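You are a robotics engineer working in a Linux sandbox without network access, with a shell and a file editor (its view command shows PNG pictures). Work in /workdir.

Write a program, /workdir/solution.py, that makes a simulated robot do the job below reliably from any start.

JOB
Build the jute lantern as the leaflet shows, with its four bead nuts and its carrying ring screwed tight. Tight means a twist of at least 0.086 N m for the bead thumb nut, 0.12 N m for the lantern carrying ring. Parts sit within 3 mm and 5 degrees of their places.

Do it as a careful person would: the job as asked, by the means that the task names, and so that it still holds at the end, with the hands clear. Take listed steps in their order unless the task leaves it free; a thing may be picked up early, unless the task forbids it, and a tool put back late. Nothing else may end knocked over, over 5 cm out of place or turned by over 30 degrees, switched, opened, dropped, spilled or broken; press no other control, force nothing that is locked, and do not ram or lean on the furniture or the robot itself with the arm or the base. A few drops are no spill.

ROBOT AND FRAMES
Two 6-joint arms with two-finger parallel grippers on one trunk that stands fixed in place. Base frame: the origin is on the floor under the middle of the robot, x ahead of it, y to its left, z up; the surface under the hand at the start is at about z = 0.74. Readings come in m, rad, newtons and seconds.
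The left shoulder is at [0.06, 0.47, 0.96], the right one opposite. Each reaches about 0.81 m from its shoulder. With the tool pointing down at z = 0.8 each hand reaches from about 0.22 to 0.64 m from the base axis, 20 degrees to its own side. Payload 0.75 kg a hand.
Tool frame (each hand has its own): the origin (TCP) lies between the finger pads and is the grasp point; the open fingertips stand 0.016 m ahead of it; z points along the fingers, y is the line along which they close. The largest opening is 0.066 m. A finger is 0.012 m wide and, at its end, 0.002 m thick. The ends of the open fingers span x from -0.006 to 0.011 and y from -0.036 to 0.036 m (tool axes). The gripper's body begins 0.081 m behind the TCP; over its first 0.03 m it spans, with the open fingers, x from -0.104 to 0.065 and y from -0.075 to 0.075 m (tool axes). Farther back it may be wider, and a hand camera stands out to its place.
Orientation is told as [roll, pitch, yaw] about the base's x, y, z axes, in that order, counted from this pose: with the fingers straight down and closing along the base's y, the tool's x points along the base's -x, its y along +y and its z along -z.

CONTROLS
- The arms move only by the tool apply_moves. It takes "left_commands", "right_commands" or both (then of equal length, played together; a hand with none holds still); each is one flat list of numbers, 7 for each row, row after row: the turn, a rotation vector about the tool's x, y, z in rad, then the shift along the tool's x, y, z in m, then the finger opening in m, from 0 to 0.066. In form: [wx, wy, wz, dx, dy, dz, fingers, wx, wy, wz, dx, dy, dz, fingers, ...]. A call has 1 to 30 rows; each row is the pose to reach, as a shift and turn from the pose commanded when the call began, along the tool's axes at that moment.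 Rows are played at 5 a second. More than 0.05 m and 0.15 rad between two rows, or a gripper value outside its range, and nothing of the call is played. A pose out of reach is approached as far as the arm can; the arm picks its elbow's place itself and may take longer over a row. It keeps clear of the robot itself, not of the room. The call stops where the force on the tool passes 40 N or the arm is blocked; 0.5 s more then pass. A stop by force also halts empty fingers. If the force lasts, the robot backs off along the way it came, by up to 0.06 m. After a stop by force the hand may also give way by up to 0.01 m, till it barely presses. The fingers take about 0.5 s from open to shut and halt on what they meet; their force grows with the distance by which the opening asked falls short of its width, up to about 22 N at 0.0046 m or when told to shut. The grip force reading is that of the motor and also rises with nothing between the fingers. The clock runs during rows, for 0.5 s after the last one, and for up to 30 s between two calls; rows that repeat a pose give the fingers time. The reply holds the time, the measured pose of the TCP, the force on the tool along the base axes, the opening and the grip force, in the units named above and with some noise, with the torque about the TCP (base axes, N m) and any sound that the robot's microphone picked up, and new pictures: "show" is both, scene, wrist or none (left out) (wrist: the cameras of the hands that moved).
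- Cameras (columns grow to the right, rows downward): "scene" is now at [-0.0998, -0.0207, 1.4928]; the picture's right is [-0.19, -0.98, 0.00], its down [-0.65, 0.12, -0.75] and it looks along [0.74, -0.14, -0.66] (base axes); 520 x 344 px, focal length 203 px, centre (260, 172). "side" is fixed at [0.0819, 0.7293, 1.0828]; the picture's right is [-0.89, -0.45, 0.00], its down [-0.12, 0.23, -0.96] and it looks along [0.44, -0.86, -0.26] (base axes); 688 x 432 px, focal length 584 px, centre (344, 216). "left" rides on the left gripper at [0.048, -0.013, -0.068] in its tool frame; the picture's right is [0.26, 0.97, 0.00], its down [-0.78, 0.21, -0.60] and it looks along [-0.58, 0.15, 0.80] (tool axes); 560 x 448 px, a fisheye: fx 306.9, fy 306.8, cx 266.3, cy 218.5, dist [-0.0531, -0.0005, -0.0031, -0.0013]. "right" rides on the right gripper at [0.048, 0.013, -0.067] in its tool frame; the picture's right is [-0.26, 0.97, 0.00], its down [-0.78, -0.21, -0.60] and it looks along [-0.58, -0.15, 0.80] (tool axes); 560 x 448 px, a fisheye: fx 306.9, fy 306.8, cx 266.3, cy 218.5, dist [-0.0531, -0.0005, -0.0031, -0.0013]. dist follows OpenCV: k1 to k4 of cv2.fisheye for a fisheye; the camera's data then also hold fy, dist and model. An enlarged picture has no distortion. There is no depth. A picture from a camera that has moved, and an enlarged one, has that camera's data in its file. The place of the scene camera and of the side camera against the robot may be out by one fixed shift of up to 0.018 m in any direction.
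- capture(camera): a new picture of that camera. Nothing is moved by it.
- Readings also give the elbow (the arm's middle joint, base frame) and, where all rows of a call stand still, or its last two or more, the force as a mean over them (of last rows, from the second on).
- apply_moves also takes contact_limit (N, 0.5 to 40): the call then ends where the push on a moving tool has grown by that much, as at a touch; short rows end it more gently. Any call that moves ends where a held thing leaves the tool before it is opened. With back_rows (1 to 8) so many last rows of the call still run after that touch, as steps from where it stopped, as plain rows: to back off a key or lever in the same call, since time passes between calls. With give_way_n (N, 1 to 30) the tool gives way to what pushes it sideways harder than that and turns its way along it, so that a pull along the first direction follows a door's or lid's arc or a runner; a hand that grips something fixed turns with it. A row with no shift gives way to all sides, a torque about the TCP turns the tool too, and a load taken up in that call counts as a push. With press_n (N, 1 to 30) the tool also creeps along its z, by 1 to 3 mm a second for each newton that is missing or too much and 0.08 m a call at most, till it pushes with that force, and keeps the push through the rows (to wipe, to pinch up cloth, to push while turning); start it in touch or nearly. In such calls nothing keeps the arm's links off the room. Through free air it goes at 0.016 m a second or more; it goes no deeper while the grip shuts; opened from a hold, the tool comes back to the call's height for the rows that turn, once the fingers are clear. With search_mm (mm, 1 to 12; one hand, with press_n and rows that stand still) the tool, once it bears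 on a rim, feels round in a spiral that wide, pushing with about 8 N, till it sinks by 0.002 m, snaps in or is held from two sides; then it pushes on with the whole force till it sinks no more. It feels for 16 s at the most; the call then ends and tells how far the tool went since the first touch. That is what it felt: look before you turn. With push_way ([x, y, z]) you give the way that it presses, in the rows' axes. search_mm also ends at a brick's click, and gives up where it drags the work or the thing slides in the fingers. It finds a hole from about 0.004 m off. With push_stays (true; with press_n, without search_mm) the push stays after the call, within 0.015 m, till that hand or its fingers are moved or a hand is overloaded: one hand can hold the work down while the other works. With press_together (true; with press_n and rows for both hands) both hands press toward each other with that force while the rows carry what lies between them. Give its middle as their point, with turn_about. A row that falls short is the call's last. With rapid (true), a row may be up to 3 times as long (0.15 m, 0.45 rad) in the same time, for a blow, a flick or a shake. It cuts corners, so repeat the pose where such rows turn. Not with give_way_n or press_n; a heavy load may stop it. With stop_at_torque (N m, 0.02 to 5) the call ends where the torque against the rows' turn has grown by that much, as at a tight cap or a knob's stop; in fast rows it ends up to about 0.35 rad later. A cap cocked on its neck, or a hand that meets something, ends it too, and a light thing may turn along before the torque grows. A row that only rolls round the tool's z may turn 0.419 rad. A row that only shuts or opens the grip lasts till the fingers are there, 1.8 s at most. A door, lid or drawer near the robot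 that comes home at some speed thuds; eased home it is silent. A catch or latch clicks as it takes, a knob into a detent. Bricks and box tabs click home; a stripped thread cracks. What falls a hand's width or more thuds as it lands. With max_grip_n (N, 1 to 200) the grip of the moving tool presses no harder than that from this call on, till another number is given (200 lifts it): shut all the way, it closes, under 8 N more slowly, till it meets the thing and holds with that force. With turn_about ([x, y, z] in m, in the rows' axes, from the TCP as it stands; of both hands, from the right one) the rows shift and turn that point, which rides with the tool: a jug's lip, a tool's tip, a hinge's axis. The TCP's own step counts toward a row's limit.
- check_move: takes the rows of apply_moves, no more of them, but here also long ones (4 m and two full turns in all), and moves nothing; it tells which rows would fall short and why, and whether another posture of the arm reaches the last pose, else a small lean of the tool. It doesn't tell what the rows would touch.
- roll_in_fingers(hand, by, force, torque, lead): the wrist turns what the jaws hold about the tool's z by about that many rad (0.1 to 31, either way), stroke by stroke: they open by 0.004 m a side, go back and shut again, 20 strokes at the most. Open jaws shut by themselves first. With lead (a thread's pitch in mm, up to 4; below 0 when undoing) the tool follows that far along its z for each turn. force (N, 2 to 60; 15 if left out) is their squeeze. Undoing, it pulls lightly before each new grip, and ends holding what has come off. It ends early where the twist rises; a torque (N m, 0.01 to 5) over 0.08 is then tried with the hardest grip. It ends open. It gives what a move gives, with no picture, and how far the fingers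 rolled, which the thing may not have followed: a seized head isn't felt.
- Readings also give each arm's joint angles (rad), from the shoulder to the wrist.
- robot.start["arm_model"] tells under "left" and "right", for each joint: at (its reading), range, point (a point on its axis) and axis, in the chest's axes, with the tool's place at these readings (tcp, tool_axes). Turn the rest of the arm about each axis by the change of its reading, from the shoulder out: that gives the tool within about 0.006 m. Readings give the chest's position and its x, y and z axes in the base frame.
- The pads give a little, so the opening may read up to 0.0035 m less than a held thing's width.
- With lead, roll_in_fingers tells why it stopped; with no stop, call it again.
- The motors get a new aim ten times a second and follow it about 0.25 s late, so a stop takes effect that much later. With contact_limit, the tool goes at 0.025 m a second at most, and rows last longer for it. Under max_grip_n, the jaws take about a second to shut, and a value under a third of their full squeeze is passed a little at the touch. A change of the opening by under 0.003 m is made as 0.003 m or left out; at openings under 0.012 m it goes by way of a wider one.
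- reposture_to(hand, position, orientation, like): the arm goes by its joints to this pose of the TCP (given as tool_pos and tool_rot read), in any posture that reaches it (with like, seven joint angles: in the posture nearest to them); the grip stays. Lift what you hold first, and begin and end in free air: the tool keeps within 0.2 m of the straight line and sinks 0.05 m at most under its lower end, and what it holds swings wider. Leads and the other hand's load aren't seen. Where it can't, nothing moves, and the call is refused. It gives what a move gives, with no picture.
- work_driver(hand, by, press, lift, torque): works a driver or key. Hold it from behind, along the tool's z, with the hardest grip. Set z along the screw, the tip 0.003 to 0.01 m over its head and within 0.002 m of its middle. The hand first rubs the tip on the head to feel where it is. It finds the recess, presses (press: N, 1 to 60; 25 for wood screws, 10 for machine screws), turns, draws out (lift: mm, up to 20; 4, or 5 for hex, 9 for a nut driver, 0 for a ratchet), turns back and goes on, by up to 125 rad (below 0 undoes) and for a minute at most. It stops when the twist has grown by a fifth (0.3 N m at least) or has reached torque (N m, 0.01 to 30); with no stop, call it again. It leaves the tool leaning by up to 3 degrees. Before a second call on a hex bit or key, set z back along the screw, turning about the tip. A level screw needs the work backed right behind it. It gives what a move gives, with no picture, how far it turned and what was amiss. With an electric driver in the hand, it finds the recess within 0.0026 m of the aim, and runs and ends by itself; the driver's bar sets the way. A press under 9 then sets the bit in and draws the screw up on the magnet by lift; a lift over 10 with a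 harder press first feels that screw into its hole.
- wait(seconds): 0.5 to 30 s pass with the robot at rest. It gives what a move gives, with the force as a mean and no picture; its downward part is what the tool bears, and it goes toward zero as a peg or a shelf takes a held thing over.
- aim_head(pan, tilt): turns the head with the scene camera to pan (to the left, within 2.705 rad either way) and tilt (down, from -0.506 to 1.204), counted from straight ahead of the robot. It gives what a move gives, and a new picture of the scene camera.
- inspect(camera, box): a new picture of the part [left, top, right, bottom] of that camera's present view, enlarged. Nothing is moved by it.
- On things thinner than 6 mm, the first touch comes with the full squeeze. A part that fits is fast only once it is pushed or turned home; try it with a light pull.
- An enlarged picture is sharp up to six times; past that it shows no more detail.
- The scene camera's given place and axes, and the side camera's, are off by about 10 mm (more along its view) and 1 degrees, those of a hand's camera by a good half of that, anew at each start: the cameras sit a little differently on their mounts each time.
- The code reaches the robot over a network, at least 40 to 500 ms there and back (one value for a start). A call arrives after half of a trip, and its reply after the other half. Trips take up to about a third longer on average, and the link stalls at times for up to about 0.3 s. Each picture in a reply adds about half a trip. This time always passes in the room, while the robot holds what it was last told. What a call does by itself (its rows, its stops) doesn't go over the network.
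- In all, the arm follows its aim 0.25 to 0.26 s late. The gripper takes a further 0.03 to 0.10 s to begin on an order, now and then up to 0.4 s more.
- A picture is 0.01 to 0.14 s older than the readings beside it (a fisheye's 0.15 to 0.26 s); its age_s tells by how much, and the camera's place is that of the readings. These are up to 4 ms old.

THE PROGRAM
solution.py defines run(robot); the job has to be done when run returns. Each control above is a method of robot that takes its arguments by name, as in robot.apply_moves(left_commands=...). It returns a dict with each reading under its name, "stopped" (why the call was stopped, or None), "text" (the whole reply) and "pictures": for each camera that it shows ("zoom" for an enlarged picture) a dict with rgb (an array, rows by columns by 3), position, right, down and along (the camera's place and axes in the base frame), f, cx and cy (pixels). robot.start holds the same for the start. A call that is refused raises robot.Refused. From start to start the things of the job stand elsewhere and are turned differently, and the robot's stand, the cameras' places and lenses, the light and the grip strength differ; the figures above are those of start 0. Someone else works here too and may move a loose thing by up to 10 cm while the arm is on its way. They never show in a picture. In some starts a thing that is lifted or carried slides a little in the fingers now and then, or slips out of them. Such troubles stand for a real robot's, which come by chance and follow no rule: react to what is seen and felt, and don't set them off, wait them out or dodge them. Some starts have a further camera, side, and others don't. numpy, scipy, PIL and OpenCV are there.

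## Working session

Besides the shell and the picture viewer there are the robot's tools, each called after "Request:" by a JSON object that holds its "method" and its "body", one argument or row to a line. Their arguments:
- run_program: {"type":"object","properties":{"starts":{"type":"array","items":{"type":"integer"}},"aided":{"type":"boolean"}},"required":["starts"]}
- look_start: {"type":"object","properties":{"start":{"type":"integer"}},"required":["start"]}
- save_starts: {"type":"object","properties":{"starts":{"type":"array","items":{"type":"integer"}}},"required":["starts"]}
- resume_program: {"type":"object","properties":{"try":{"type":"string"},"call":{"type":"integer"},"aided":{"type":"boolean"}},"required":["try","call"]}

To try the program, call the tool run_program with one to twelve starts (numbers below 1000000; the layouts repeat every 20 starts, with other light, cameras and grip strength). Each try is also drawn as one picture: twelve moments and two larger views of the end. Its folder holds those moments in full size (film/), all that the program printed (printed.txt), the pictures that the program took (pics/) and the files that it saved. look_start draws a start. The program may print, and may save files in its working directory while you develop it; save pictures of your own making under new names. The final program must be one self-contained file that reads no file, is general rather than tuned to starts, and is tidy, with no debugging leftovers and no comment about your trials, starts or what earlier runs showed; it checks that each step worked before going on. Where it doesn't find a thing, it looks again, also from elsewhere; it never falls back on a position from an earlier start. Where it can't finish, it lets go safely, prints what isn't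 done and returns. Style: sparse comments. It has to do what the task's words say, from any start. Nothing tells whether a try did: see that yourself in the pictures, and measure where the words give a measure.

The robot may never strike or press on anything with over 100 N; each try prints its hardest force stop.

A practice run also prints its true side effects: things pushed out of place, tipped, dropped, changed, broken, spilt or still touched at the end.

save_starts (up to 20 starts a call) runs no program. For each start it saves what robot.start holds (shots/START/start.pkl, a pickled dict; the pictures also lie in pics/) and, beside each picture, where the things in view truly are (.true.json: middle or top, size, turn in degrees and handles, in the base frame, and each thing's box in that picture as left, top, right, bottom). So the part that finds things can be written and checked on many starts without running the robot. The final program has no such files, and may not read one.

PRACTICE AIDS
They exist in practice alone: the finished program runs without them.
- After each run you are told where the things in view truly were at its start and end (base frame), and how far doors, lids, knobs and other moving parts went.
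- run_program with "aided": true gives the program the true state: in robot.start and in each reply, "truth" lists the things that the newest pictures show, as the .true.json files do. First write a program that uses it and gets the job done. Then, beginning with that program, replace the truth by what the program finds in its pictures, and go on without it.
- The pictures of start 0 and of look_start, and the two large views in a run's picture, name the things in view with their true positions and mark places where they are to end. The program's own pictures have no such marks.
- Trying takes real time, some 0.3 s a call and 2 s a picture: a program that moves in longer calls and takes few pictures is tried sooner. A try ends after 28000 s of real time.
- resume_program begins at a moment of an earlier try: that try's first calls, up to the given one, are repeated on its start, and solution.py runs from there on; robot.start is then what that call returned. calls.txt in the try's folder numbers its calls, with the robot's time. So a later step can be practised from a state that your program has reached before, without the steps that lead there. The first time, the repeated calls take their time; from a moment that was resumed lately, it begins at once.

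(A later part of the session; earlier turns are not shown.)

```bash
cd /workdir && wc -l src/*.py && ls runs | tail -30 && cat solution.py
```

```text
   144 src/a_geom.py
   365 src/b_shapes.py
   261 src/c_vision.py
   228 src/d_arm.py
   186 src/e_cell.py
   146 src/f_survey.py
   130 src/g_grips.py
   268 src/h_hands.py
   203 src/i_find.py
   357 src/j_job.py
  2288 total
015_start45
015_start46
015_start47
015_start48
015_start49
015_start51
015_start53
015_start54
015_start55
016_start60
016_start64
016_start66
016_start67
016_start69
016_start70
016_start73
016_start76
016_start77
017_start62
017_start64
017_start68
017_start69
017_start70
017_start71
017_start72
017_start74
017_start75
017_start76
017_start77
017_start81
exec(open('/workdir/dev/harness.py').read())
TOP={64:(14,.18),70:(14,.10),81:(10,.18),69:(20,.14),71:(14,.14),72:(10,.08)}
def go(robot):
    w,name=restore(robot)
    if START in TOP: THREADS['ring']=(1*MM,8*MM,*TOP[START])
    if not w:
        w=Builder(robot); w.prepare(); log('missing',w.missing()); checkpoint(w,'0'); name='0'
    for n,place in enumerate(w.places()):
        if n<int(name) or START in TOP and place.kind not in ('post','plate','roof','ring'): continue
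        if STATE['t']>1100 and place.kind!='ring': break
        log('STEP',n,place.kind); w.fit_in(place); checkpoint(w,str(n+1))
    if START in TOP: w.check_lantern()
    for a in w.arms: w.park(a)
_play=Arm.play
def play(self,*a,**k):
    if STATE['t']>1450: raise RuntimeError('time')
    return _play(self,*a,**k)
Arm.play=play
run=guarded(go)
```

```bash
cd /workdir && cat src/b_shapes.py && cat dev/harness.py
```

```text
# ---------------------------------------------------------------- shapes (given in mm)

# Log brightness, red-green and yellow-blue of each surface, and how far its hue may stray.
COLOURS = dict(unknown=(0, 0, 0, 9), mat=(-0.45, -0.5, -0.27, 0.22), table=(-0.4, 0.29, 0.29, 0.18),
               wood=(0.1, 0.14, 0.4, 0.2), burnt=(-0.9, 0.2, 0.35, 0.3), walnut=(-0.7, 0.26, 0.18, 0.22),
               hollow=(-1.5, 0.15, 0.12, 0.3), pocket=(-0.3, 0.16, 0.46, 0.22), paper=(0.0, 0.03, 0.2, 0.45),
               jute=(-0.05, 0.16, 0.27, 0.22), red=(-0.6, 0.95, 0.5, 0.4), brass=(-0.3, 0.1, 0.7, 0.5),
               wax=(0.4, 0.02, 0.08, 0.2), steel=(0, 0, 0, 9), robot=(-1.3, 0.0, 0.0, 0.2), bore=(-2.0, 0.6, 0.35, 0.7),
               cord=(-0.35, 0.26, 0.38, 0.22))
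PAINT = {name: i for i, name in enumerate(COLOURS)}
PALETTE = np.array(list(COLOURS.values()), float)


def packed(low, high, radius):
    """Spheres (x, y, z, r) that line a box."""
    inset = np.minimum(0.7 * radius, (vec(*high) - low) / 2)
    axes = [np.linspace(a, b, int(np.ceil((b - a) / (1.3 * radius))) + 1) for a, b in zip(low + inset, high - inset)]
    return vec(*[(*p, radius) for p in itertools.product(*axes) if any(x in (a[0], a[-1]) for x, a in zip(p, axes))])


class Shape:
    """Convex solids, for hiding and for clearance, and the outline samples that pictures are matched to."""

    def __init__(self, step=1.5):
        self.step = step
        self.solids, self.rows, self.bead, self.rim_only = [], [], None, False

    def solid(self, corners, paint, side=None, hard=True):
        corners = np.array(corners, float) * MM
        planes = np.unique(ConvexHull(corners).equations.round(7), axis=0)
        paints = np.where(np.abs(planes[:, 2]) < 0.3, PAINT[side or paint], PAINT[paint])
        middle = (corners.min(0) + corners.max(0)) / 2
        self.solids.append((planes, paints, middle, norm(corners - middle, axis=1).max(), hard, corners))

    def block(self, low, high, paint, side=None, edges=True, hard=True, R=EYE):
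        corners = np.array(list(itertools.product(*zip(low, high))), float) @ R.T
        self.solid(corners, paint, side, hard)
        for i, j in itertools.combinations(range(8), 2):
            if edges and i ^ j in (1, 2, 4):
                self.line(corners[i], corners[j])

    def drum(self, radius, low, high, paint, centre=(0, 0), top=None, sides=20, hard=True, side=None):
        ring = circle(sides) * (1 + 1 / np.cos(np.pi / sides)) / 2
        self.solid(np.r_[ring * radius + [*centre, low], ring * (top or radius) + [*centre, high]], paint, side, hard)

    def samples(self, points, tangents, length, radius, weight):
        for r in ([radius, -radius] if radius else [0]):
            n = len(points)
            self.rows.append(np.c_[points * MM, tangents, np.full((n, 3), [length * MM, r * MM, weight])])

    def line(self, a, b, radius=0.0, weight=1.0, trim=0.8):
        a, b = vec(*a), vec(*b)
        length = norm(b - a)
        n = max(int(length / self.step + 0.013), 2)
        t = (trim + (np.arange(n)[:, None] + 0.5) / n * (length - 2 * trim)) / length
        self.samples(a + (b - a) * t, np.tile((b - a) / length, (n, 1)), length / n, radius, weight)

    def loop(self, corners, z, **kw):
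        for a, b in zip(corners, corners[1:] + corners[:1]):
            self.line((*a, z), (*b, z), **kw)

    def square(self, half, z, centre=(0, 0), **kw):
        self.loop([(centre[0] + i * half, centre[1] + j * half) for i, j in ((1, 1), (-1, 1), (-1, -1), (1, -1))], z, **kw)

    def round(self, radius, centre, tube=0.0, weight=1.0, R=EYE):
        n = max(int(2 * np.pi * radius / self.step), 16)
        ring = circle(n)
        self.samples(ring * radius @ R.T + centre, np.cross(UP, ring) @ R.T, 2 * np.pi * radius / n, tube, weight)

    def finish(self, middle=None):
        self.rows = np.concatenate(self.rows) if self.rows else np.zeros((0, 9))
        self.rank = np.arange(len(self.rows)) * 0.618034 % 1
        self.corners = np.concatenate([s[5] for s in self.solids])
        self.middle = (self.corners.min(0) + self.corners.max(0)) / 2 if middle is None else middle * MM
        self.radius = norm(self.corners - self.middle, axis=1).max()
        self.width = np.abs(self.corners[:, :2]).max()
        self.spheres = packed(self.corners.min(0) / MM, self.corners.max(0) / MM, max(self.radius / MM / 8, 5)) * MM
        return self

    def outline(self, eye):
        """Points, tangents, lengths, weights and ranks of the edges as seen from eye (the shape's own axes)."""
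        points, tangents, radius = self.rows[:, :3].copy(), self.rows[:, 3:6], self.rows[:, 7:8]
        ray = eye - points
        ray -= tangents * np.sum(ray * tangents, 1, keepdims=True)
        sine = np.minimum(np.abs(radius) / np.maximum(norm(ray, axis=1, keepdims=True), 1e-6), 1)
        points += unit(ray) * sine * np.abs(radius) + np.cross(tangents, unit(ray)) * np.sqrt(1 - sine ** 2) * radius
        out = [points, tangents, self.rows[:, 6], self.rows[:, 8], self.rank]
        if self.rim_only:
            planes = self.solids[0][0]
            touches = np.abs(points @ planes[:, :3].T + planes[:, 3]) < 0.02 * MM
            facing = planes[:, :3] @ eye + planes[:, 3] > 0
            out[3] = out[3] * (np.any(touches & facing, 1) & np.any(touches & ~facing, 1))
        if self.bead:
            view = unit(eye)
            ring = circle(48) @ shortest_turn(UP, view).T
            sine = min(9 * MM / norm(eye), 1)
            extra = [self.bead(ring * np.sqrt(1 - sine ** 2) + view * sine) * MM, np.cross(view, ring),
                     np.full(48, 1.3 * MM), np.ones(48), np.arange(48) * 0.618034 % 1]
            out = [np.concatenate(pair) for pair in zip(out, extra)]
        return out


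CORNERS = [(1, 1), (-1, 1), (-1, -1), (1, -1)]
DIM = dict(rod=46.0, rod_r=2.35, rod_top=141.0, thread=122.0, base=61.8, deck=18.0, pocket=10.3, recess=25.6,
           cr_out=72.0, cr_in=63.0, cr_h=10.0, cr_l=39.0, cr_m=8.0, mat_x0=-190.0, mat_x1=129.0, mat_y=389.5, mat_t=9.0,
           st_l=48.0, st_w=11.1, st_h=16.0,
           post=10.0, post_h=106.0, groove=3.0, groove_in=5.7, bore=2.9,
           pan_w=39.5, pan_t=2.5, pan_h=98.0, pan_f=8.8, plate=61.9, plate_t=8.0, window=31.6, hole=3.0,
           roof=65.6, eave=30.0, eave_lo=26.3, peak=13.5, peak_z=55.5, band0=55.5, band1=49.0, knob=15.0, knob_z=67.0,
           stud=2.9, stud_z=77.0, plug=31.0,
           sock=25.0, sock_in=21.0, sock_h=18.0, sock_floor=3.0, wax=19.0, wax_h=39.0,
           bead=10.4, bead_h=7.5, bead_n=3.5, bead_hole=2.5, ring=15.9, ring_t=3.9, ring_z=32.0, hub=12.0, hub_h=12.0)
# The stands, pegs and strips that are fixed to the mat.
HOLDERS = dict(panel=[(x, y, 2) for x in (-20, 80) for y in (-335, 335)], post=[(-130, y, 0) for y in (-200, -135, 135, 200)],
               plate=[(35, 190, 8)])


def make_bench(d):
    s = Shape(step=4)
    s.block((-230, -600, -40), (330, 600, -d['mat_t']), 'table', edges=False)
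    s.block((d['mat_x0'], -d['mat_y'], -d['mat_t']), (d['mat_x1'], d['mat_y'], 0), 'mat', edges=False)
    outline = [(d['mat_x0'], -d['mat_y']), (d['mat_x1'], -d['mat_y']), (d['mat_x1'], d['mat_y']), (d['mat_x0'], d['mat_y'])]
    s.loop(outline, 0, weight=0.7)
    s.step = 2
    for x, y, _ in HOLDERS['panel']:
        s.block((x - d['st_w'], y - d['st_l'], 0), (x + d['st_w'], y + d['st_l'], d['st_h']), 'wood', edges=False)
        for z in (0, d['st_h']):
            s.loop([(x + i * d['st_w'], y + j * d['st_l']) for i, j in CORNERS], z, trim=3)
    for x, y, _ in HOLDERS['post']:
        s.drum(2, 0, 23, 'wood', (x, y), sides=6)
    for x, y, z in HOLDERS['plate']:
        for side in (y - 46.5, y + 46.5):
            s.block((x - 30, side - 4, 0), (x + 30, side + 4, z), 'wood', edges=False)
    s.step = 1.5
    for k in range(4):
        for low, high in ((-d['cr_m'], d['cr_m']), (d['cr_l'], d['cr_out']), (-d['cr_out'], -d['cr_l'])):
            s.block((d['cr_in'], low, 0), (d['cr_out'], high, d['cr_h']), 'wood', R=rot_z(k * np.pi / 2))
    return s.finish()


def make_base(d):
    s = Shape()
    half, deck, w = d['base'], d['deck'], d['pocket']
    s.block((-half, -half, 0), (half, half, deck), 'wood', 'burnt', edges=False)
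    s.square(half, deck, trim=5)
    s.square(half, 0, trim=5, weight=0.5)
    s.drum(d['recess'], deck - 1, deck + 0.02, 'pocket', hard=False)
    s.round(d['recess'], (0, 0, deck))
    for x, y in np.array(CORNERS) * d['rod']:
        s.block((x - w, y - w, deck - 1), (x + w, y + w, deck + 0.02), 'pocket', edges=False, hard=False)
        s.square(w, deck, (x, y))
        s.drum(d['rod_r'], deck, d['rod_top'], 'steel', (x, y), sides=10)
        s.line((x, y, deck), (x, y, d['thread']), d['rod_r'], weight=0.5)
        s.line((x, y, d['thread']), (x, y, d['rod_top']), d['rod_r'])
        s.round(2.0, (x, y, d['rod_top'] - 0.5))
    return s.finish()


def make_post(d):
    """Grooves face its +x and +y."""
    s = Shape()
    w, h, g, deep = d['post'], d['post_h'], d['groove'], d['groove_in']
    s.block((-w, -w, 0), (w, w, h), 'walnut', edges=False)
    s.block((deep, -g, -0.02), (w + 0.02, g, h + 0.02), 'hollow', edges=False, hard=False)
    s.block((-g, deep, -0.02), (g, w + 0.02, h + 0.02), 'hollow', edges=False, hard=False)
    s.drum(d['bore'], -0.02, h + 0.02, 'hollow', sides=12, hard=False)
    section = [(-w, -w), (w, -w), (w, -g), (deep, -g), (deep, g), (w, g), (w, w), (g, w), (g, deep), (-g, deep), (-g, w), (-w, w)]
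    for z in (0, h):
        s.loop(section, z, weight=1.5, trim=0.5)
        s.round(d['bore'], (0, 0, z))
    for x, y in section:
        if max(abs(x), abs(y)) == w:
            s.line((x, y, 0), (x, y, h), weight=1.0 if abs(x) == abs(y) else 0.5)
    return s.finish()


def make_panel(d):
    """Stands on its origin and faces along x."""
    s = Shape()
    t, w, h, f = d['pan_t'], d['pan_w'], d['pan_h'], d['pan_f']
    s.block((-t, -w, 0), (t, w, h), 'wood')
    s.block((-t - 0.02, f - w, f), (t + 0.02, w - f, h - f), 'paper', edges=False, hard=False)
    for x in (-t, t):
        field = [(x, f - w, f), (x, w - f, f), (x, w - f, h - f), (x, f - w, h - f)]
        for a, b in zip(field, field[1:] + field[:1]):
            s.line(a, b, weight=0.4)
    return s.finish()


def make_plate(d):
    s = Shape()
    w, t, gap = d['plate'], d['plate_t'], d['window']
    for k, (i, j) in enumerate(CORNERS):
        s.block((gap, -w, 0), (w, w, t), 'wood', 'burnt', edges=False, R=rot_z(k * np.pi / 2))
        s.drum(d['hole'], -0.02, t + 0.02, 'hollow', (i * d['rod'], j * d['rod']), sides=12, hard=False)
        for z in (0, t):
            s.round(d['hole'], (i * d['rod'], j * d['rod'], z))
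    for z in (0, t):
        s.square(w, z, trim=5)
        s.square(gap, z)
    return s.finish()


def make_roof(d):
    s = Shape()

    def level(half):
        z = d['eave'] + (d['peak_z'] - d['eave']) * (d['roof'] - half) / (d['roof'] - d['peak'])
        return [(i * half, j * half, z) for i, j in CORNERS]

    s.solid(level(d['roof']) + level(d['peak']) + [(x, y, d['eave_lo']) for x, y, _ in level(d['roof'])], 'jute')
    s.solid([(x, y, z + 0.05) for x, y, z in level(d['band0']) + level(d['band1'])], 'red', hard=False)
    s.block((-d['plug'], -d['plug'], 0), (d['plug'], d['plug'], d['eave_lo']), 'unknown', edges=False)
    s.square(d['roof'], d['eave'], trim=3)
    s.square(d['roof'], d['eave_lo'], trim=3, weight=0.6)
    for half in (d['band0'], d['band1']):
        s.square(half, level(half)[0][2], trim=3, weight=0.6)
    s.drum(d['knob'], d['peak_z'], d['knob_z'], 'walnut')
    s.line((0, 0, d['peak_z']), (0, 0, d['knob_z']), d['knob'], weight=1.5)
    s.round(d['knob'], (0, 0, d['knob_z']), weight=1.5)
    s.round(d['knob'], (0, 0, d['peak_z']))
    s.drum(d['stud'], d['knob_z'], d['stud_z'], 'brass', sides=12)
    s.line((0, 0, d['knob_z']), (0, 0, d['stud_z']), d['stud'], weight=1.5)
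    return s.finish()


def make_socket(d):
    s = Shape()
    s.drum(d['sock'], 0, d['sock_h'], 'brass', sides=28, side='steel', hard=False)
    s.drum(d['sock_in'], 0.1, d['sock_floor'], 'steel', sides=12)
    spokes = circle(16)
    for k in range(16):
        s.solid([spokes[j] * r + UP * z for j in (k - 1, k) for r in (d['sock_in'] + 0.2, d['sock'] - 0.2)
                 for z in (0.1, d['sock_h'] - 0.1)], 'steel')
    s.drum(d['sock_in'], 1, d['sock_h'] + 0.02, 'steel', sides=28, hard=False)
    s.line((0, 0, 0), (0, 0, d['sock_h']), d['sock'])
    for radius, z in ((d['sock'], 0), (d['sock'], d['sock_h']), (d['sock_in'], d['sock_h'])):
        s.round(radius, (0, 0, z))
    return s.finish()


def make_candle(d):
    s = Shape()
    s.drum(d['wax'], 0, d['wax_h'], 'wax', sides=24)
    s.drum(3.5, d['wax_h'], 57, 'brass', top=1.5, sides=8)
    s.line((0, 0, 0), (0, 0, d['wax_h']), d['wax'])
    for z in (0, d['wax_h']):
        s.round(d['wax'], (0, 0, z))
    return s.finish()


def make_nut(d):
    """Its origin is its middle."""
    s = Shape(step=1)
    axes, power = vec(d['bead'], d['bead_h']), d['bead_n'] / (d['bead_n'] - 1)

    def farthest(ways):
        scaled = np.c_[norm(ways[:, :2], axis=1), np.abs(ways[:, 2])] * axes
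        r, z = (axes * (scaled / norm(scaled, power, axis=1, keepdims=True)) ** (power - 1)).T
        return np.c_[unit(ways[:, :2]) * r[:, None], z * np.sign(ways[:, 2])]

    s.bead = farthest
    s.solid(s.bead(np.concatenate([circle(12, k / 2) * np.cos(a) + UP * np.sin(a)
                                   for k, a in enumerate(np.linspace(-1.45, 1.45, 7))])), 'red')
    s.drum(d['bead_hole'], -d['bead_h'], d['bead_h'], 'bore', sides=10, hard=False)
    for z in (-d['bead_h'], d['bead_h']):
        s.round(d['bead_hole'], (0, 0, z), weight=1.5)
    return s.finish()


def make_ring(d):
    """Stands on its hub; the loop lies in its x-z plane."""
    s = Shape()
    s.drum(d['hub'], 0, d['hub_h'], 'walnut')
    s.line((0, 0, 0), (0, 0, d['hub_h']), d['hub'], weight=1.5)
    for z in (0, d['hub_h']):
        s.round(d['hub'], (0, 0, z), weight=1.5)
    R, centre = rot_x(np.pi / 2), vec(0, 0, d['ring_z'])
    s.round(d['ring'], centre, d['ring_t'], weight=0.7, R=R)
    spokes, section = circle(12) @ R.T, circle(6) * d['ring_t'] * 1.08
    rims = [centre + np.outer(d['ring'] + section[:, 0], spoke) + np.outer(section[:, 1], R[:, 2]) for spoke in spokes]
    for k in range(12):
        s.solid(np.r_[rims[k - 1], rims[k]], 'cord')
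    return s.finish(centre)


MAKERS = dict(bench=make_bench, base=make_base, socket=make_socket, candle=make_candle, post=make_post,
              panel=make_panel, plate=make_plate, nut=make_nut, roof=make_roof, ring=make_ring)


def make_leaflet():
    """The room that the leaning leaflet takes up behind the middle of its lower edge."""
    s = Shape()
    s.solid([(x, y, z) for y in (-222, 222) for x, z in ((-10, -9), (220, -9), (220, 250), (65, 250))], 'unknown')
    return s.finish()


FINGER_BOXES = [((-27, 5, -58), (27, 28, -34)), ((-20, 5, -73), (20, 28, -58))]


def palm_boxes(side):
    return [((-22, -75, -97), (22, 75, -70), 9), ((-40, -25, -125), (22, 25, -97), 11),
            ((22, side * 14.5 - 11, -100), (65, side * 14.5 + 11, -80), 8), ((44, side * 14.5 - 10, -80), (64, side * 14.5 + 10, -66), 6),
            ((-107, -24, -129), (-40, 24, -81), 14), ((-28, -28, -220), (28, 28, -125), 22)]


def finger_section(back, side):
    x0, x1, y0, y1 = -1.05 - 0.347 * back, 8.8 + 0.204 * back, 0.095 * back, 1.6 + 0.436 * back
    return vec(*[(x, side * y, 16 - back) for x, y in ((x0, y0), (x1, y0), (x1, y1), (x0, y1))])


def make_finger(side):
    """Its origin is where the tool point lies when the fingers are shut."""
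    s = Shape()
    s.rim_only = True
    tip = finger_section(0, side)
    s.solid(np.r_[tip, finger_section(50, side)], 'robot')
    for k in range(4):
        s.line(tip[k], finger_section(36, side)[k], trim=0.01)
        s.line(tip[k], tip[k - 1], trim=0.2)
    for low, high in FINGER_BOXES:
        s.block(vec(*low) * [1, side, 1], vec(*high) * [1, side, 1], 'robot', edges=False)
    return s.finish()


def make_blocks(boxes):
    s = Shape()
    for low, high, *_ in boxes:
        s.block(low, high, 'robot', edges=False)
    return s.finish()


def hand_spheres(side):
    """Rows of x, y, z, radius and how the sphere follows the opening."""
    rows = [np.insert(packed(*box) + [0, 0, 0, 2], 4, 0, 1) for box in palm_boxes(side)]
    for way in (1, -1):
        for back in (0, 2.5, 5, 8, 11, 14, 18, 22, 26, 31, 37, 43, 50):
            corners = finger_section(back, way)
            points = np.r_[corners, (corners[[0, 2]] + corners[[1, 3]]) / 2]
            rows.append(np.c_[points, np.full((6, 2), [0.02 * back, way * 500])])
        rows += [np.insert(packed(*box, 8) * [1, way, 1, 1], 4, way * 500, 1) for box in FINGER_BOXES]
    return np.concatenate(rows) * MM


def clearance(spheres, things, cap):
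    """For each set of spheres, its least distance from the things, up to cap."""
    x, y, z, r = np.ascontiguousarray(spheres.reshape(-1, 4).T)
    gaps, reach = np.full(len(x), cap), r + cap
    bottom = z - reach
    for thing in things:
        corners = carry(thing.T, thing.shape.corners)
        low, high = corners.min(0), corners.max(0)
        some = np.flatnonzero(bottom < high[2])
        for k, values in ((1, y), (0, x)):
            some = some[np.abs(values[some] - (low[k] + high[k]) / 2) < (high[k] - low[k]) / 2 + reach[some]]
        if not len(some):
            continue
        local = (np.c_[x[some], y[some], z[some]] - thing.p) @ thing.T[:3, :3]
        for planes, _, middle, radius, hard, _ in thing.shape.solids:
            if hard:
                few = np.flatnonzero(np.sum((local - middle) ** 2, 1) < (radius + reach[some]) ** 2)
                outside = (planes[:, :3] @ local[few].T + planes[:, 3:]).max(0) - r[some[few]]
                gaps[some[few]] = np.minimum(gaps[some[few]], outside)
    return gaps.reshape(spheres.shape[:-1]).min(-1)
exec(open('/workdir/dev/plan1.py').read().split("if __name__")[0].replace('Cell(R)','Builder(R)'))
import traceback
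cv2.setNumThreads(1)
START=int(os.getcwd().split('start')[-1].split('_')[0]) if 'start' in os.getcwd() else 0
LOG=open('log.txt','w',buffering=1) if 'runs' in os.getcwd() else sys.stdout
STATE=dict(calls=0,t=0,looks=0)
U=np.r_[[DEG]*3,[MM]*3]
def log(*a):
    print(f'[{STATE["calls"]} {STATE["t"]:.0f}s]',*[f'{x:.2f}' if isinstance(x,(float,np.floating)) else x for x in a],file=LOG)
def note(*a):
    log(*a)
    if a[0]=='TROUBLE' and 'ValueError' in a[1] or 'LinAlg' in str(a[-1]): traceback.print_exc(file=LOG)
SERVO=[]
_send=Arm.send
def send(self,commands,gap,**o):
    q,c=self.q,self.command
    try: _send(self,commands,gap,**o)
    finally: SERVO.append((STATE['calls'],self.name,q,c,commands[-6:],len(commands),self.q,self.lag.copy(),gap,sys._getframe(2).f_code.co_name,sys._getframe(3).f_code.co_name))
Arm.send=send
class Spy:
    def __init__(s,robot): s.r=robot; s.start=robot.start; s.Refused=robot.Refused; s.last=robot.start
    def __getattr__(s,k):
        f=getattr(s.r,k)
        def g(**kw):
            r=f(**kw); STATE['calls']+=1
            if 'time_s' in r: STATE['t']=r['time_s']
            if 'left_tool_pos' in r: s.last=r
            if r.get('stopped'): log('STOPPED',r['stopped'])
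            for line in r.get('text','').split('\n'):
                if k not in('capture','inspect','aim_head') and not line.startswith(('left','right','time_s','chest','head','stopped')) and line.strip(): log('TEXT',line[:200])
            return r
        return g
def pose_text(T): return f'p{T[:3,3]/MM} lean{np.r_[T[:2,2]/DEG]} yaw{yaw_of(T)/DEG:.1f}'
_look=Cell.look
def look(self,eyes,subjects=(),*a,**k):
    before=[e.camera().T for e in eyes]; was=[s.T for s in subjects]; t=time.process_time()
    r=_look(self,eyes,subjects,*a,**k); STATE['looks']+=1; n=STATE['looks']
    log(f'look{n}',f'q={self.quality:.2f}',*[f'{e.name[0]}{twist_between(T,e.camera().T)/U}' for e,T in zip(eyes,before)],'base',twist_between(frame(),self.base.T)[2:5]/U[2:5],f'{time.process_time()-t:.1f}s')
    for s,T,x in zip(subjects,was,r): log('   ',s.name,f'{x[0]:.2f}/{x[1]}',pose_text(s.T),'d',twist_between(T,s.T)/U)
    if self.views:
        os.makedirs('looks',exist_ok=True); W=self.things()
        sheet([overlay(v,W,self.landmarks+self.built+list(subjects),spacing=9) for v in self.views],f'looks/{n:03d}.jpg',min(3,len(self.views)))
    return r
Cell.look=look
def true_start(w):
    for a in w.arms: a.sync(HOME)
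    B=trueB(START)
    pic=w.robot.aim_head(pan=float(np.arctan2(B[1],B[0]+.1)),tilt=0.86)['pictures']['scene']
    w.stand_at(at(*-B)); w.parts=true_parts(w,START)
    cam=Body('scene',shifted(given_pose(pic),-B),cov=spread(1,1,15,15))
    fit([View(pic,cam)],w.things(),[cam],w.landmarks+w.parts,starts=64,rounds=6); cam.cov=cam.cov*9+spread(.1,.1,1,1); w.head.pose=cam
    w.look([w.head],spots=[(vec(0,y,.03),.13) for y in(-.28,0,.28)])
    w.stand_at(w.head.pose.T@inv(given_pose(pic)))
    log('footing',twist_between(at(*-B),w.trunk.T)/U)
def tune(w,a):
    w.tune(a); log(a.name,'errors',a.errors/np.r_[[DEG]*9,[MM]*3,[DEG]*3,[MM]*3],'mount',twist_between(a.given_mount,a.mount.T)/U)
def P(w,kind): return [p for p in w.parts if p.name==kind]
def guarded(go):
    def run(robot):
        try: go(Spy(robot))
        except Exception: traceback.print_exc(file=LOG); print(traceback.format_exc()[-200:])
        pickle.dump(SERVO,open('servo.pkl','wb')); print('calls',STATE['calls'],'robot s',STATE['t'],'cpu',round(time.process_time()),'MB',__import__('resource').getrusage(0).ru_maxrss//1024)
    return run

def state(w,a): r=w.robot.last; return f"gap {r[a.name+'_finger_gap']*1e3:.1f} F {r[a.name+'_finger_force']} f {np.array(r[a.name+'_ft_force'])} m {np.array(r[a.name+'_moment'])}"
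def checkpoint(w,name):
    r=w.robot; views=w.views,w.surveys,w.overviews; w.views=None; w.surveys=w.overviews=[]; objs=[w,w.head,*w.arms]
    for o in objs: o.robot=None
    import types
    def dump(o):
        if isinstance(o,(Body,Eye,Cell)): return o
    sh={id(s):k for k,s in w.shapes.items()}
    class Pk(pickle.Pickler):
        def persistent_id(self,o):
            if isinstance(o,Shape) and id(o) in sh: return ('shape',sh[id(o)])
            if isinstance(o,type) and o.__name__ in globals() and globals()[o.__name__] is o and o.__module__ not in('numpy',): return ('class',o.__name__)
    g=w.grips; w.grips=None; m=w.mishaps; w.mishaps=None
    Pk(open(f'ck_{name}_{STATE["calls"]}_{STATE["t"]:.1f}.pkl','wb')).dump((w,dict(STATE))); w.grips=g; w.mishaps=m; w.views,w.surveys,w.overviews=views
    for o in objs: o.robot=r
    log('CHECKPOINT',name)
def restore(robot):
    t=robot.start['time_s']
    if t<1: return None,None
    f=[f for f in sorted(glob.glob(f'/workdir/runs/*_start{START}*/ck_*_*_*.pkl')) if abs(float(f[:-4].split('_')[-1])-t)<.35][-1]; log('restore',f,t)
    S={k:m(DIM) for k,m in MAKERS.items()}
    class Un(pickle.Unpickler):
        def persistent_load(self,p): return S[p[1]] if p[0]=='shape' else globals()[p[1]]
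    w,st=Un(open(f,'rb')).load(); STATE.update(st); w.grips=make_grips(w.shapes); w.mishaps=(Trouble,robot.Refused,ValueError); w.done=getattr(w,'done',[])
    for o in (w,w.head,*w.arms): o.robot=robot
    return w,os.path.basename(f).split('_')[1]
```

```bash
cd /workdir && cat src/h_hands.py
```

```text
# ---------------------------------------------------------------- basic skills

LIFT = 0.036


class Place:
    """Where a kind of part belongs on its anchor.

    On its way in it can catch at the mouths, and from the drops it slides home by itself: both are heights over that place.
    """

    def __init__(self, kind, anchor, point, mouths, yaw=0.0, label=None, guides=(), slack=1.3, drops=()):
        self.kind, self.anchor, self.label, self.guides = kind, anchor, label, list(guides)
        self.turns, self.drops = TURNS['nut' if kind == 'ring' else kind], vec(0, *drops) * MM
        self.offset, self.mouths, self.slack = at(*vec(*point) * MM, yaw), [mouth * MM for mouth in mouths], slack * MM

    @property
    def T(self):
        return self.anchor.T @ self.offset

    def miss(self, part):
        """How far the part is off sideways, how high it stands, and by how much it leans."""
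        local = inv(self.T) @ part.T
        return norm(local[:2, 3]), local[2, 3], lean_of(local)

    def has_entered(self, part):
        aside, height, lean = self.miss(part)
        return aside < 12 * MM and height < self.mouths[0] + 2 * MM and lean < 12 * DEG

    def turn_of(self, part):
        """That one of the part's equal turns which it is nearest to."""
        return min(self.turns, key=lambda T: abs(yaw_of(inv(self.T @ T) @ part.T)))

    def confine(self, part):
        """A part that is well into its place has only its play to be off sideways."""
        gain = part.cov[:, 3:5] @ np.linalg.inv(part.cov[3:5, 3:5] + np.eye(2) * (0.7 * MM) ** 2)
        part.T, part.cov = nudged(part.T, gain @ (self.T[:2, 3] - part.p[:2])), part.cov - gain @ part.cov[3:5]

    def settle(self, part):
        """Takes the part to rest flat on its seat."""
        local = inv(self.T) @ part.T
        part.T = self.T @ at(*local[:2, 3], 0, yaw_of(local))


class Worker(Cell):
    def __init__(self, robot):
        super().__init__(robot)
        self.grips = make_grips(self.shapes)

    def tune(self, arm):
        """Learns the arm's errors from a few looks at the base."""
        target, good = vec(-0.02, -0.03 * arm.side, 0.03), 0
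        for n, (heading, rise) in enumerate([(35, 50), (5, 30), (85, 35), (45, 70), (50, 22), (20, 45), (70, 55), (30, 35)]):
            def wish(h, r, far):
                return 4 * wrap(h - heading * DEG * arm.side) ** 2 + 6 * (r - rise * DEG) ** 2 + 4 * far

            q = self.viewpoint(arm, target, 0.05, wish, self.landmarks, near=0.33 if n == 0 else 0.2)
            if q is None:
                continue
            self.travel(arm, q, (0.05, 0.016, OPEN, 0.03)[n % 4])
            self.look([arm], spots=[(target, 0.1)])
            good += self.quality > 0.45
            if good < 2 and self.quality < 0.45:
                good = 0
                arm.start_afresh()
            if n < 3 or np.trace(arm.mount.cov[3:, 3:]) > (2 * MM) ** 2:
                self.find_mount(arm)
            if good == 5:
                return
        if good < 3:
            raise Trouble(f'the {arm.name} hand camera does not make out the base')

    def adjust(self, arm, goal, point, tolerance, tries=5):
        """Trims the hand until the point that it carries (given where it is to be) is within tolerance across."""
        local = carry(inv(goal), point)
        for _ in range(tries):
            hand = arm.hand()
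            miss, askew = point - carry(hand, local), norm(twist_between(hand, goal)[:3])
            if norm(miss[:2]) < tolerance and abs(miss[2]) < tolerance + MM and askew < 0.8 * DEG:
                return
            arm.slide(goal if askew > 0.5 * DEG else shifted(hand, miss))

    def spot(self, part):
        return carry(part.T, part.shape.middle), 1.15 * part.shape.radius + 4 * MM

    def holder(self, part):
        return next((arm for arm in self.arms if arm.held is part), None)

    def check_hold(self, arm, eyes, spots, also=(), inside=None):
        """Measures how the held part sits; between flat pads it can slide two ways and pivot."""
        part, hand = arm.held, arm.hand()
        if not self.has_load(arm):
            raise Trouble(f'the {part.name} has left the {arm.name} hand')
        x, y, z = hand[:3, :3].T
        ways = vec([*y, *np.cross(y, part.p - carry(hand, TIP))], [0, 0, 0, *x], [0, 0, 0, *z]).T * [2.5 * DEG, 2.5 * MM, 2.5 * MM]
        for wide in (1, 16):
            part.cov = wide * (ways @ ways.T + spread(0.8, 0.8, 0.6, 0.6))
            if inside and wide == 1:
                inside.confine(part)
            for body in also:
                body.cov = spread(0.2, 1, 0.4, 0.3)
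            (share, count), *_ = self.look(eyes, [part, *also], spots, starts=16 * int(np.sqrt(wide)))
            if share > 0.5:
                return
        if share < 0.3 and count > 8:
            raise Trouble(f'the {part.name} is not in the {arm.name} hand as it should be')

    def has_load(self, arm):
        return arm.opening > 0.45 * arm.hold.width

    def reach(self, arm, part, grip):
        """Brings the open fingers round the part."""
        was, T = part.T, part.T @ grip.T
        self.travel(arm, arm.solve(shifted(T, T[:3, :3] @ grip.out)), grip.gap())
        part.cov = spread(1, 3, 2.5, 1.2)
        (share, count), = self.look([arm], [part], [self.spot(part)])
        change = twist_between(was, part.T)
        if share < 0.3 or count < 10 or norm(change[3:]) > 8 * MM or norm(change[:3]) > 10 * DEG:
            part.shown = 0
            raise Trouble(f'the {part.name} is not where it was')
        T, arm.hold = part.T @ grip.T, grip
        near = shifted(T, T[:3, :3] @ (grip.out - 0.018 * unit(grip.out)))
        arm.slide(near)
        self.adjust(arm, near, carry(near, TIP), 1.0 * MM, 3)
        arm.slide(T, 0.005, free=False)
        self.adjust(arm, T, carry(T, TIP), 1.2 * MM, 2)

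    def pick(self, arm, part, grip, T, rise):
        """Takes the part, which lies at T, from the bench or from the other hand."""
        giver, part.T = self.holder(part), T
        if giver:
            giver.take(part)
        else:
            self.park(self.other(arm))
        self.reach(arm, part, grip)
        arm.set_gap(0, rest=1, max_grip_n=200)
        note('grip', part.name, arm.opening / MM, grip.width / MM, twist_between(part.T @ grip.T, arm.hand()) / U)
        if abs(arm.opening + MM - grip.width) > 3 * MM:
            raise Trouble(f'the grip missed the {part.name}')
        arm.take(part)
        arm.grip[1, 3] = inv(grip.T)[1, 3]
        if giver:
            self.let_go(giver)
            self.park(giver)
        elif rise:
            arm.slide(shifted(arm.hand(), UP * rise), 0.006, rest=3, partly=True)
        part.cov = spread(2.5, 2.5, 1.5, 1.5)
        self.look([arm], [part], [self.spot(part)])

    def let_go(self, arm):
        """Opens as wide as there is room for, and backs off until the fingers are clear."""
        hand, grip = arm.hand(), arm.hold
        out = hand[:3, :3] @ grip.out
        q = arm.solve(shifted(hand, np.outer([0, 0.5, 1], out)))
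        things = self.obstacles(arm, [part for part in self.parts if norm(part.p - carry(hand, inv(grip.T)[:3, 3])) < 8 * MM])
        roomy = [share for share in (2, 1.5, 1, 0.75) if clearance(arm.hull(q, grip.gap(share)), things, 0.01).min() > 3 * MM]
        arm.play([arm.q], free=False)
        arm.held = None
        arm.set_gap(grip.gap(max(roomy, default=0.5)), max_grip_n=200)
        arm.hold = None
        arm.slide(shifted(hand, out), 0.007, rest=3, partly=True)

    def watch(self, arm, point, radius, skip):
        """Brings the idle hand's camera to see the point across the working hand's line of sight."""
        helper, way = self.other(arm), point - arm.camera().p

        def wish(heading, rise, far):
            return 1.2 * np.cos(heading - np.arctan2(way[1], way[0])) ** 2 + 4 * far + 1.5 * (rise - 0.55) ** 2

        q = self.viewpoint(helper, point, radius, wish, skip, near=0.19)
        if q is None:
            return [arm, self.head]
        self.travel(helper, q)
        return [arm, helper, self.head]

    def bring(self, arm, T, tolerance):
        self.adjust(arm, T @ inv(arm.grip), T[:3, 3], tolerance)

    def lower(self, arm, T):
        arm.slide(T @ inv(arm.grip), 0.003, free=False, rest=2)

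    def insert(self, arm, place, goal):
        """Lowers the held part to its place in short steps, pecking at each mouth and wherever else it catches."""
        part, top, goal = arm.held, place.mouths[0], inv(place.T) @ goal
        drop, goal[2, 3] = goal[2, 3], 0
        floor = drop if drop > MM else -3 * MM
        radius = max(0.03, 1.1 * norm(part.shape.corners[:, :2], axis=1).max())

        def over(height, misses=0):
            aside = 0.45 * MM * np.sqrt(misses // 2) * vec(np.cos(2.4 * misses), np.sin(2.4 * misses), 0)
            return shifted(place.T @ goal @ at(0, 0, 0, 0.4 * MM / part.shape.width * (0, 1, -1)[misses % 3]), aside + UP * height)

        if not place.has_entered(part):
            self.park(self.other(arm))
            self.travel(arm, arm.solve(over(top + 0.014) @ inv(arm.grip)))
        eyes = self.watch(arm, over(top)[:3, 3], 0.7 * radius, [part, self.base, *place.guides])
        misses, due, guided, inside = 0, np.inf, False, False
        for _ in range(50):
            spot = over(0)[:3, 3] + UP * np.clip(part.p[2] - over(0)[2, 3] - 5 * MM, 0, top)
            watching = ([arm], [], ()) if guided else (eyes, [(spot, radius)], place.guides)
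            self.check_hold(arm, *watching, inside and place)
            _, height, lean = place.miss(part)
            note('insert', part.name, 'h', height / MM, 'due', due / MM, 'misses', misses, twist_between(over(height), part.T)[:5] / U[:5], arm.moment)
            if height < place.slack + drop:
                return
            height += max(lean - 0.7 * DEG, 0) * part.shape.width
            mouth = max([m for m in place.mouths if m < height + 2 * MM], default=0)
            if height > due:
                misses, mouth = misses + 1, max(mouth, height)
                if misses > 14:
                    break
                self.jostled()
                arm.slide(over(mouth + 4 * MM) @ inv(arm.grip), 0.004)
            elif due < np.inf and not guided:
                misses = 0
            inside = mouth < top - 2 * MM
            if height > mouth + 20 * MM or not mouth:
                aim = max(height - 26 * MM, mouth + 4 * MM if mouth else floor)
                due, guided = aim + 6 * MM if aim > 0 else place.slack, aim > max(mouth, drop) + 16 * MM
                self.lower(arm, over(aim))
            else:
                self.bring(arm, over(mouth + 2.5 * MM, misses), 0.5 * MM)
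                due, guided = max(mouth - 2 * MM, place.slack), False
                self.lower(arm, over(max(mouth - 6 * MM, floor), misses))
        raise Trouble(f'the {part.name} does not go in')

    def set_down(self, arm, T):
        part = arm.held
        self.park(self.other(arm))
        self.travel(arm, arm.solve(shifted(T, UP * 0.018) @ inv(arm.grip)))
        self.check_hold(arm, [arm, self.head], [self.spot(part)])
        self.bring(arm, shifted(T, UP * 0.005), 2 * MM)
        self.lower(arm, shifted(T, -UP * 0.003))
        if part.p[2] > T[2, 3] + 4 * MM:
            raise Trouble(f'something lies under the {part.name}')
        self.let_go(arm)
        part.T, part.cov = T, spread(1, 3, 2.5, 0.5)
        self.look([arm], [part], [self.spot(part)])

    def slot_in(self, slot, arm, T):
        self.insert(arm, slot, T)
        self.let_go(arm)

    def hand_over(self, giver, T, grip, turn_by):
        part = giver.held
        self.park(self.other(giver))
        self.travel(giver, giver.solve(T @ inv(giver.grip)))
        self.check_hold(giver, [giver], [self.spot(part)])
        self.pick(self.other(giver), part, grip, part.T @ turn_by, 0)

    def arc(self, arm, part, T):
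        """The best sweep of this hand round the part at T: its cost, the arm, the grip and the first and last heading."""
        things, headings = self.obstacles(arm, [part], False), np.arange(180, -540, -4) * DEG
        best = np.inf, arm, None, 0, 0
        for grip in self.grips['turn ' + part.name]:
            poses = T @ frame(rot_z(headings[:90])) @ grip.T
            q = arm.solve(poses)
            fine = (leeway(q) > 0.03) & (np.abs(q - np.roll(q, 1, 0)).max(1) < 0.2)
            fine &= leeway(arm.solve(shifted(poses, poses[:, :3, :3] @ grip.out))) > 0
            if fine.any():
                fine[fine] = clearance(arm.hull(q[fine], grip.gap()), things, 0.01) > 2 * MM
            for start, end in np.flatnonzero(np.diff(np.r_[0, fine, fine, 0].astype(int))).reshape(-1, 2):
                spare = max(end - start - 54, 0) // 2
                high, low = headings[start + spare], headings[end - spare - 1]
                if high - low > 0.3:
                    best = min(best, (grip.cost + 2 / (high - low), arm, grip, high, low), key=first)
        return best
```

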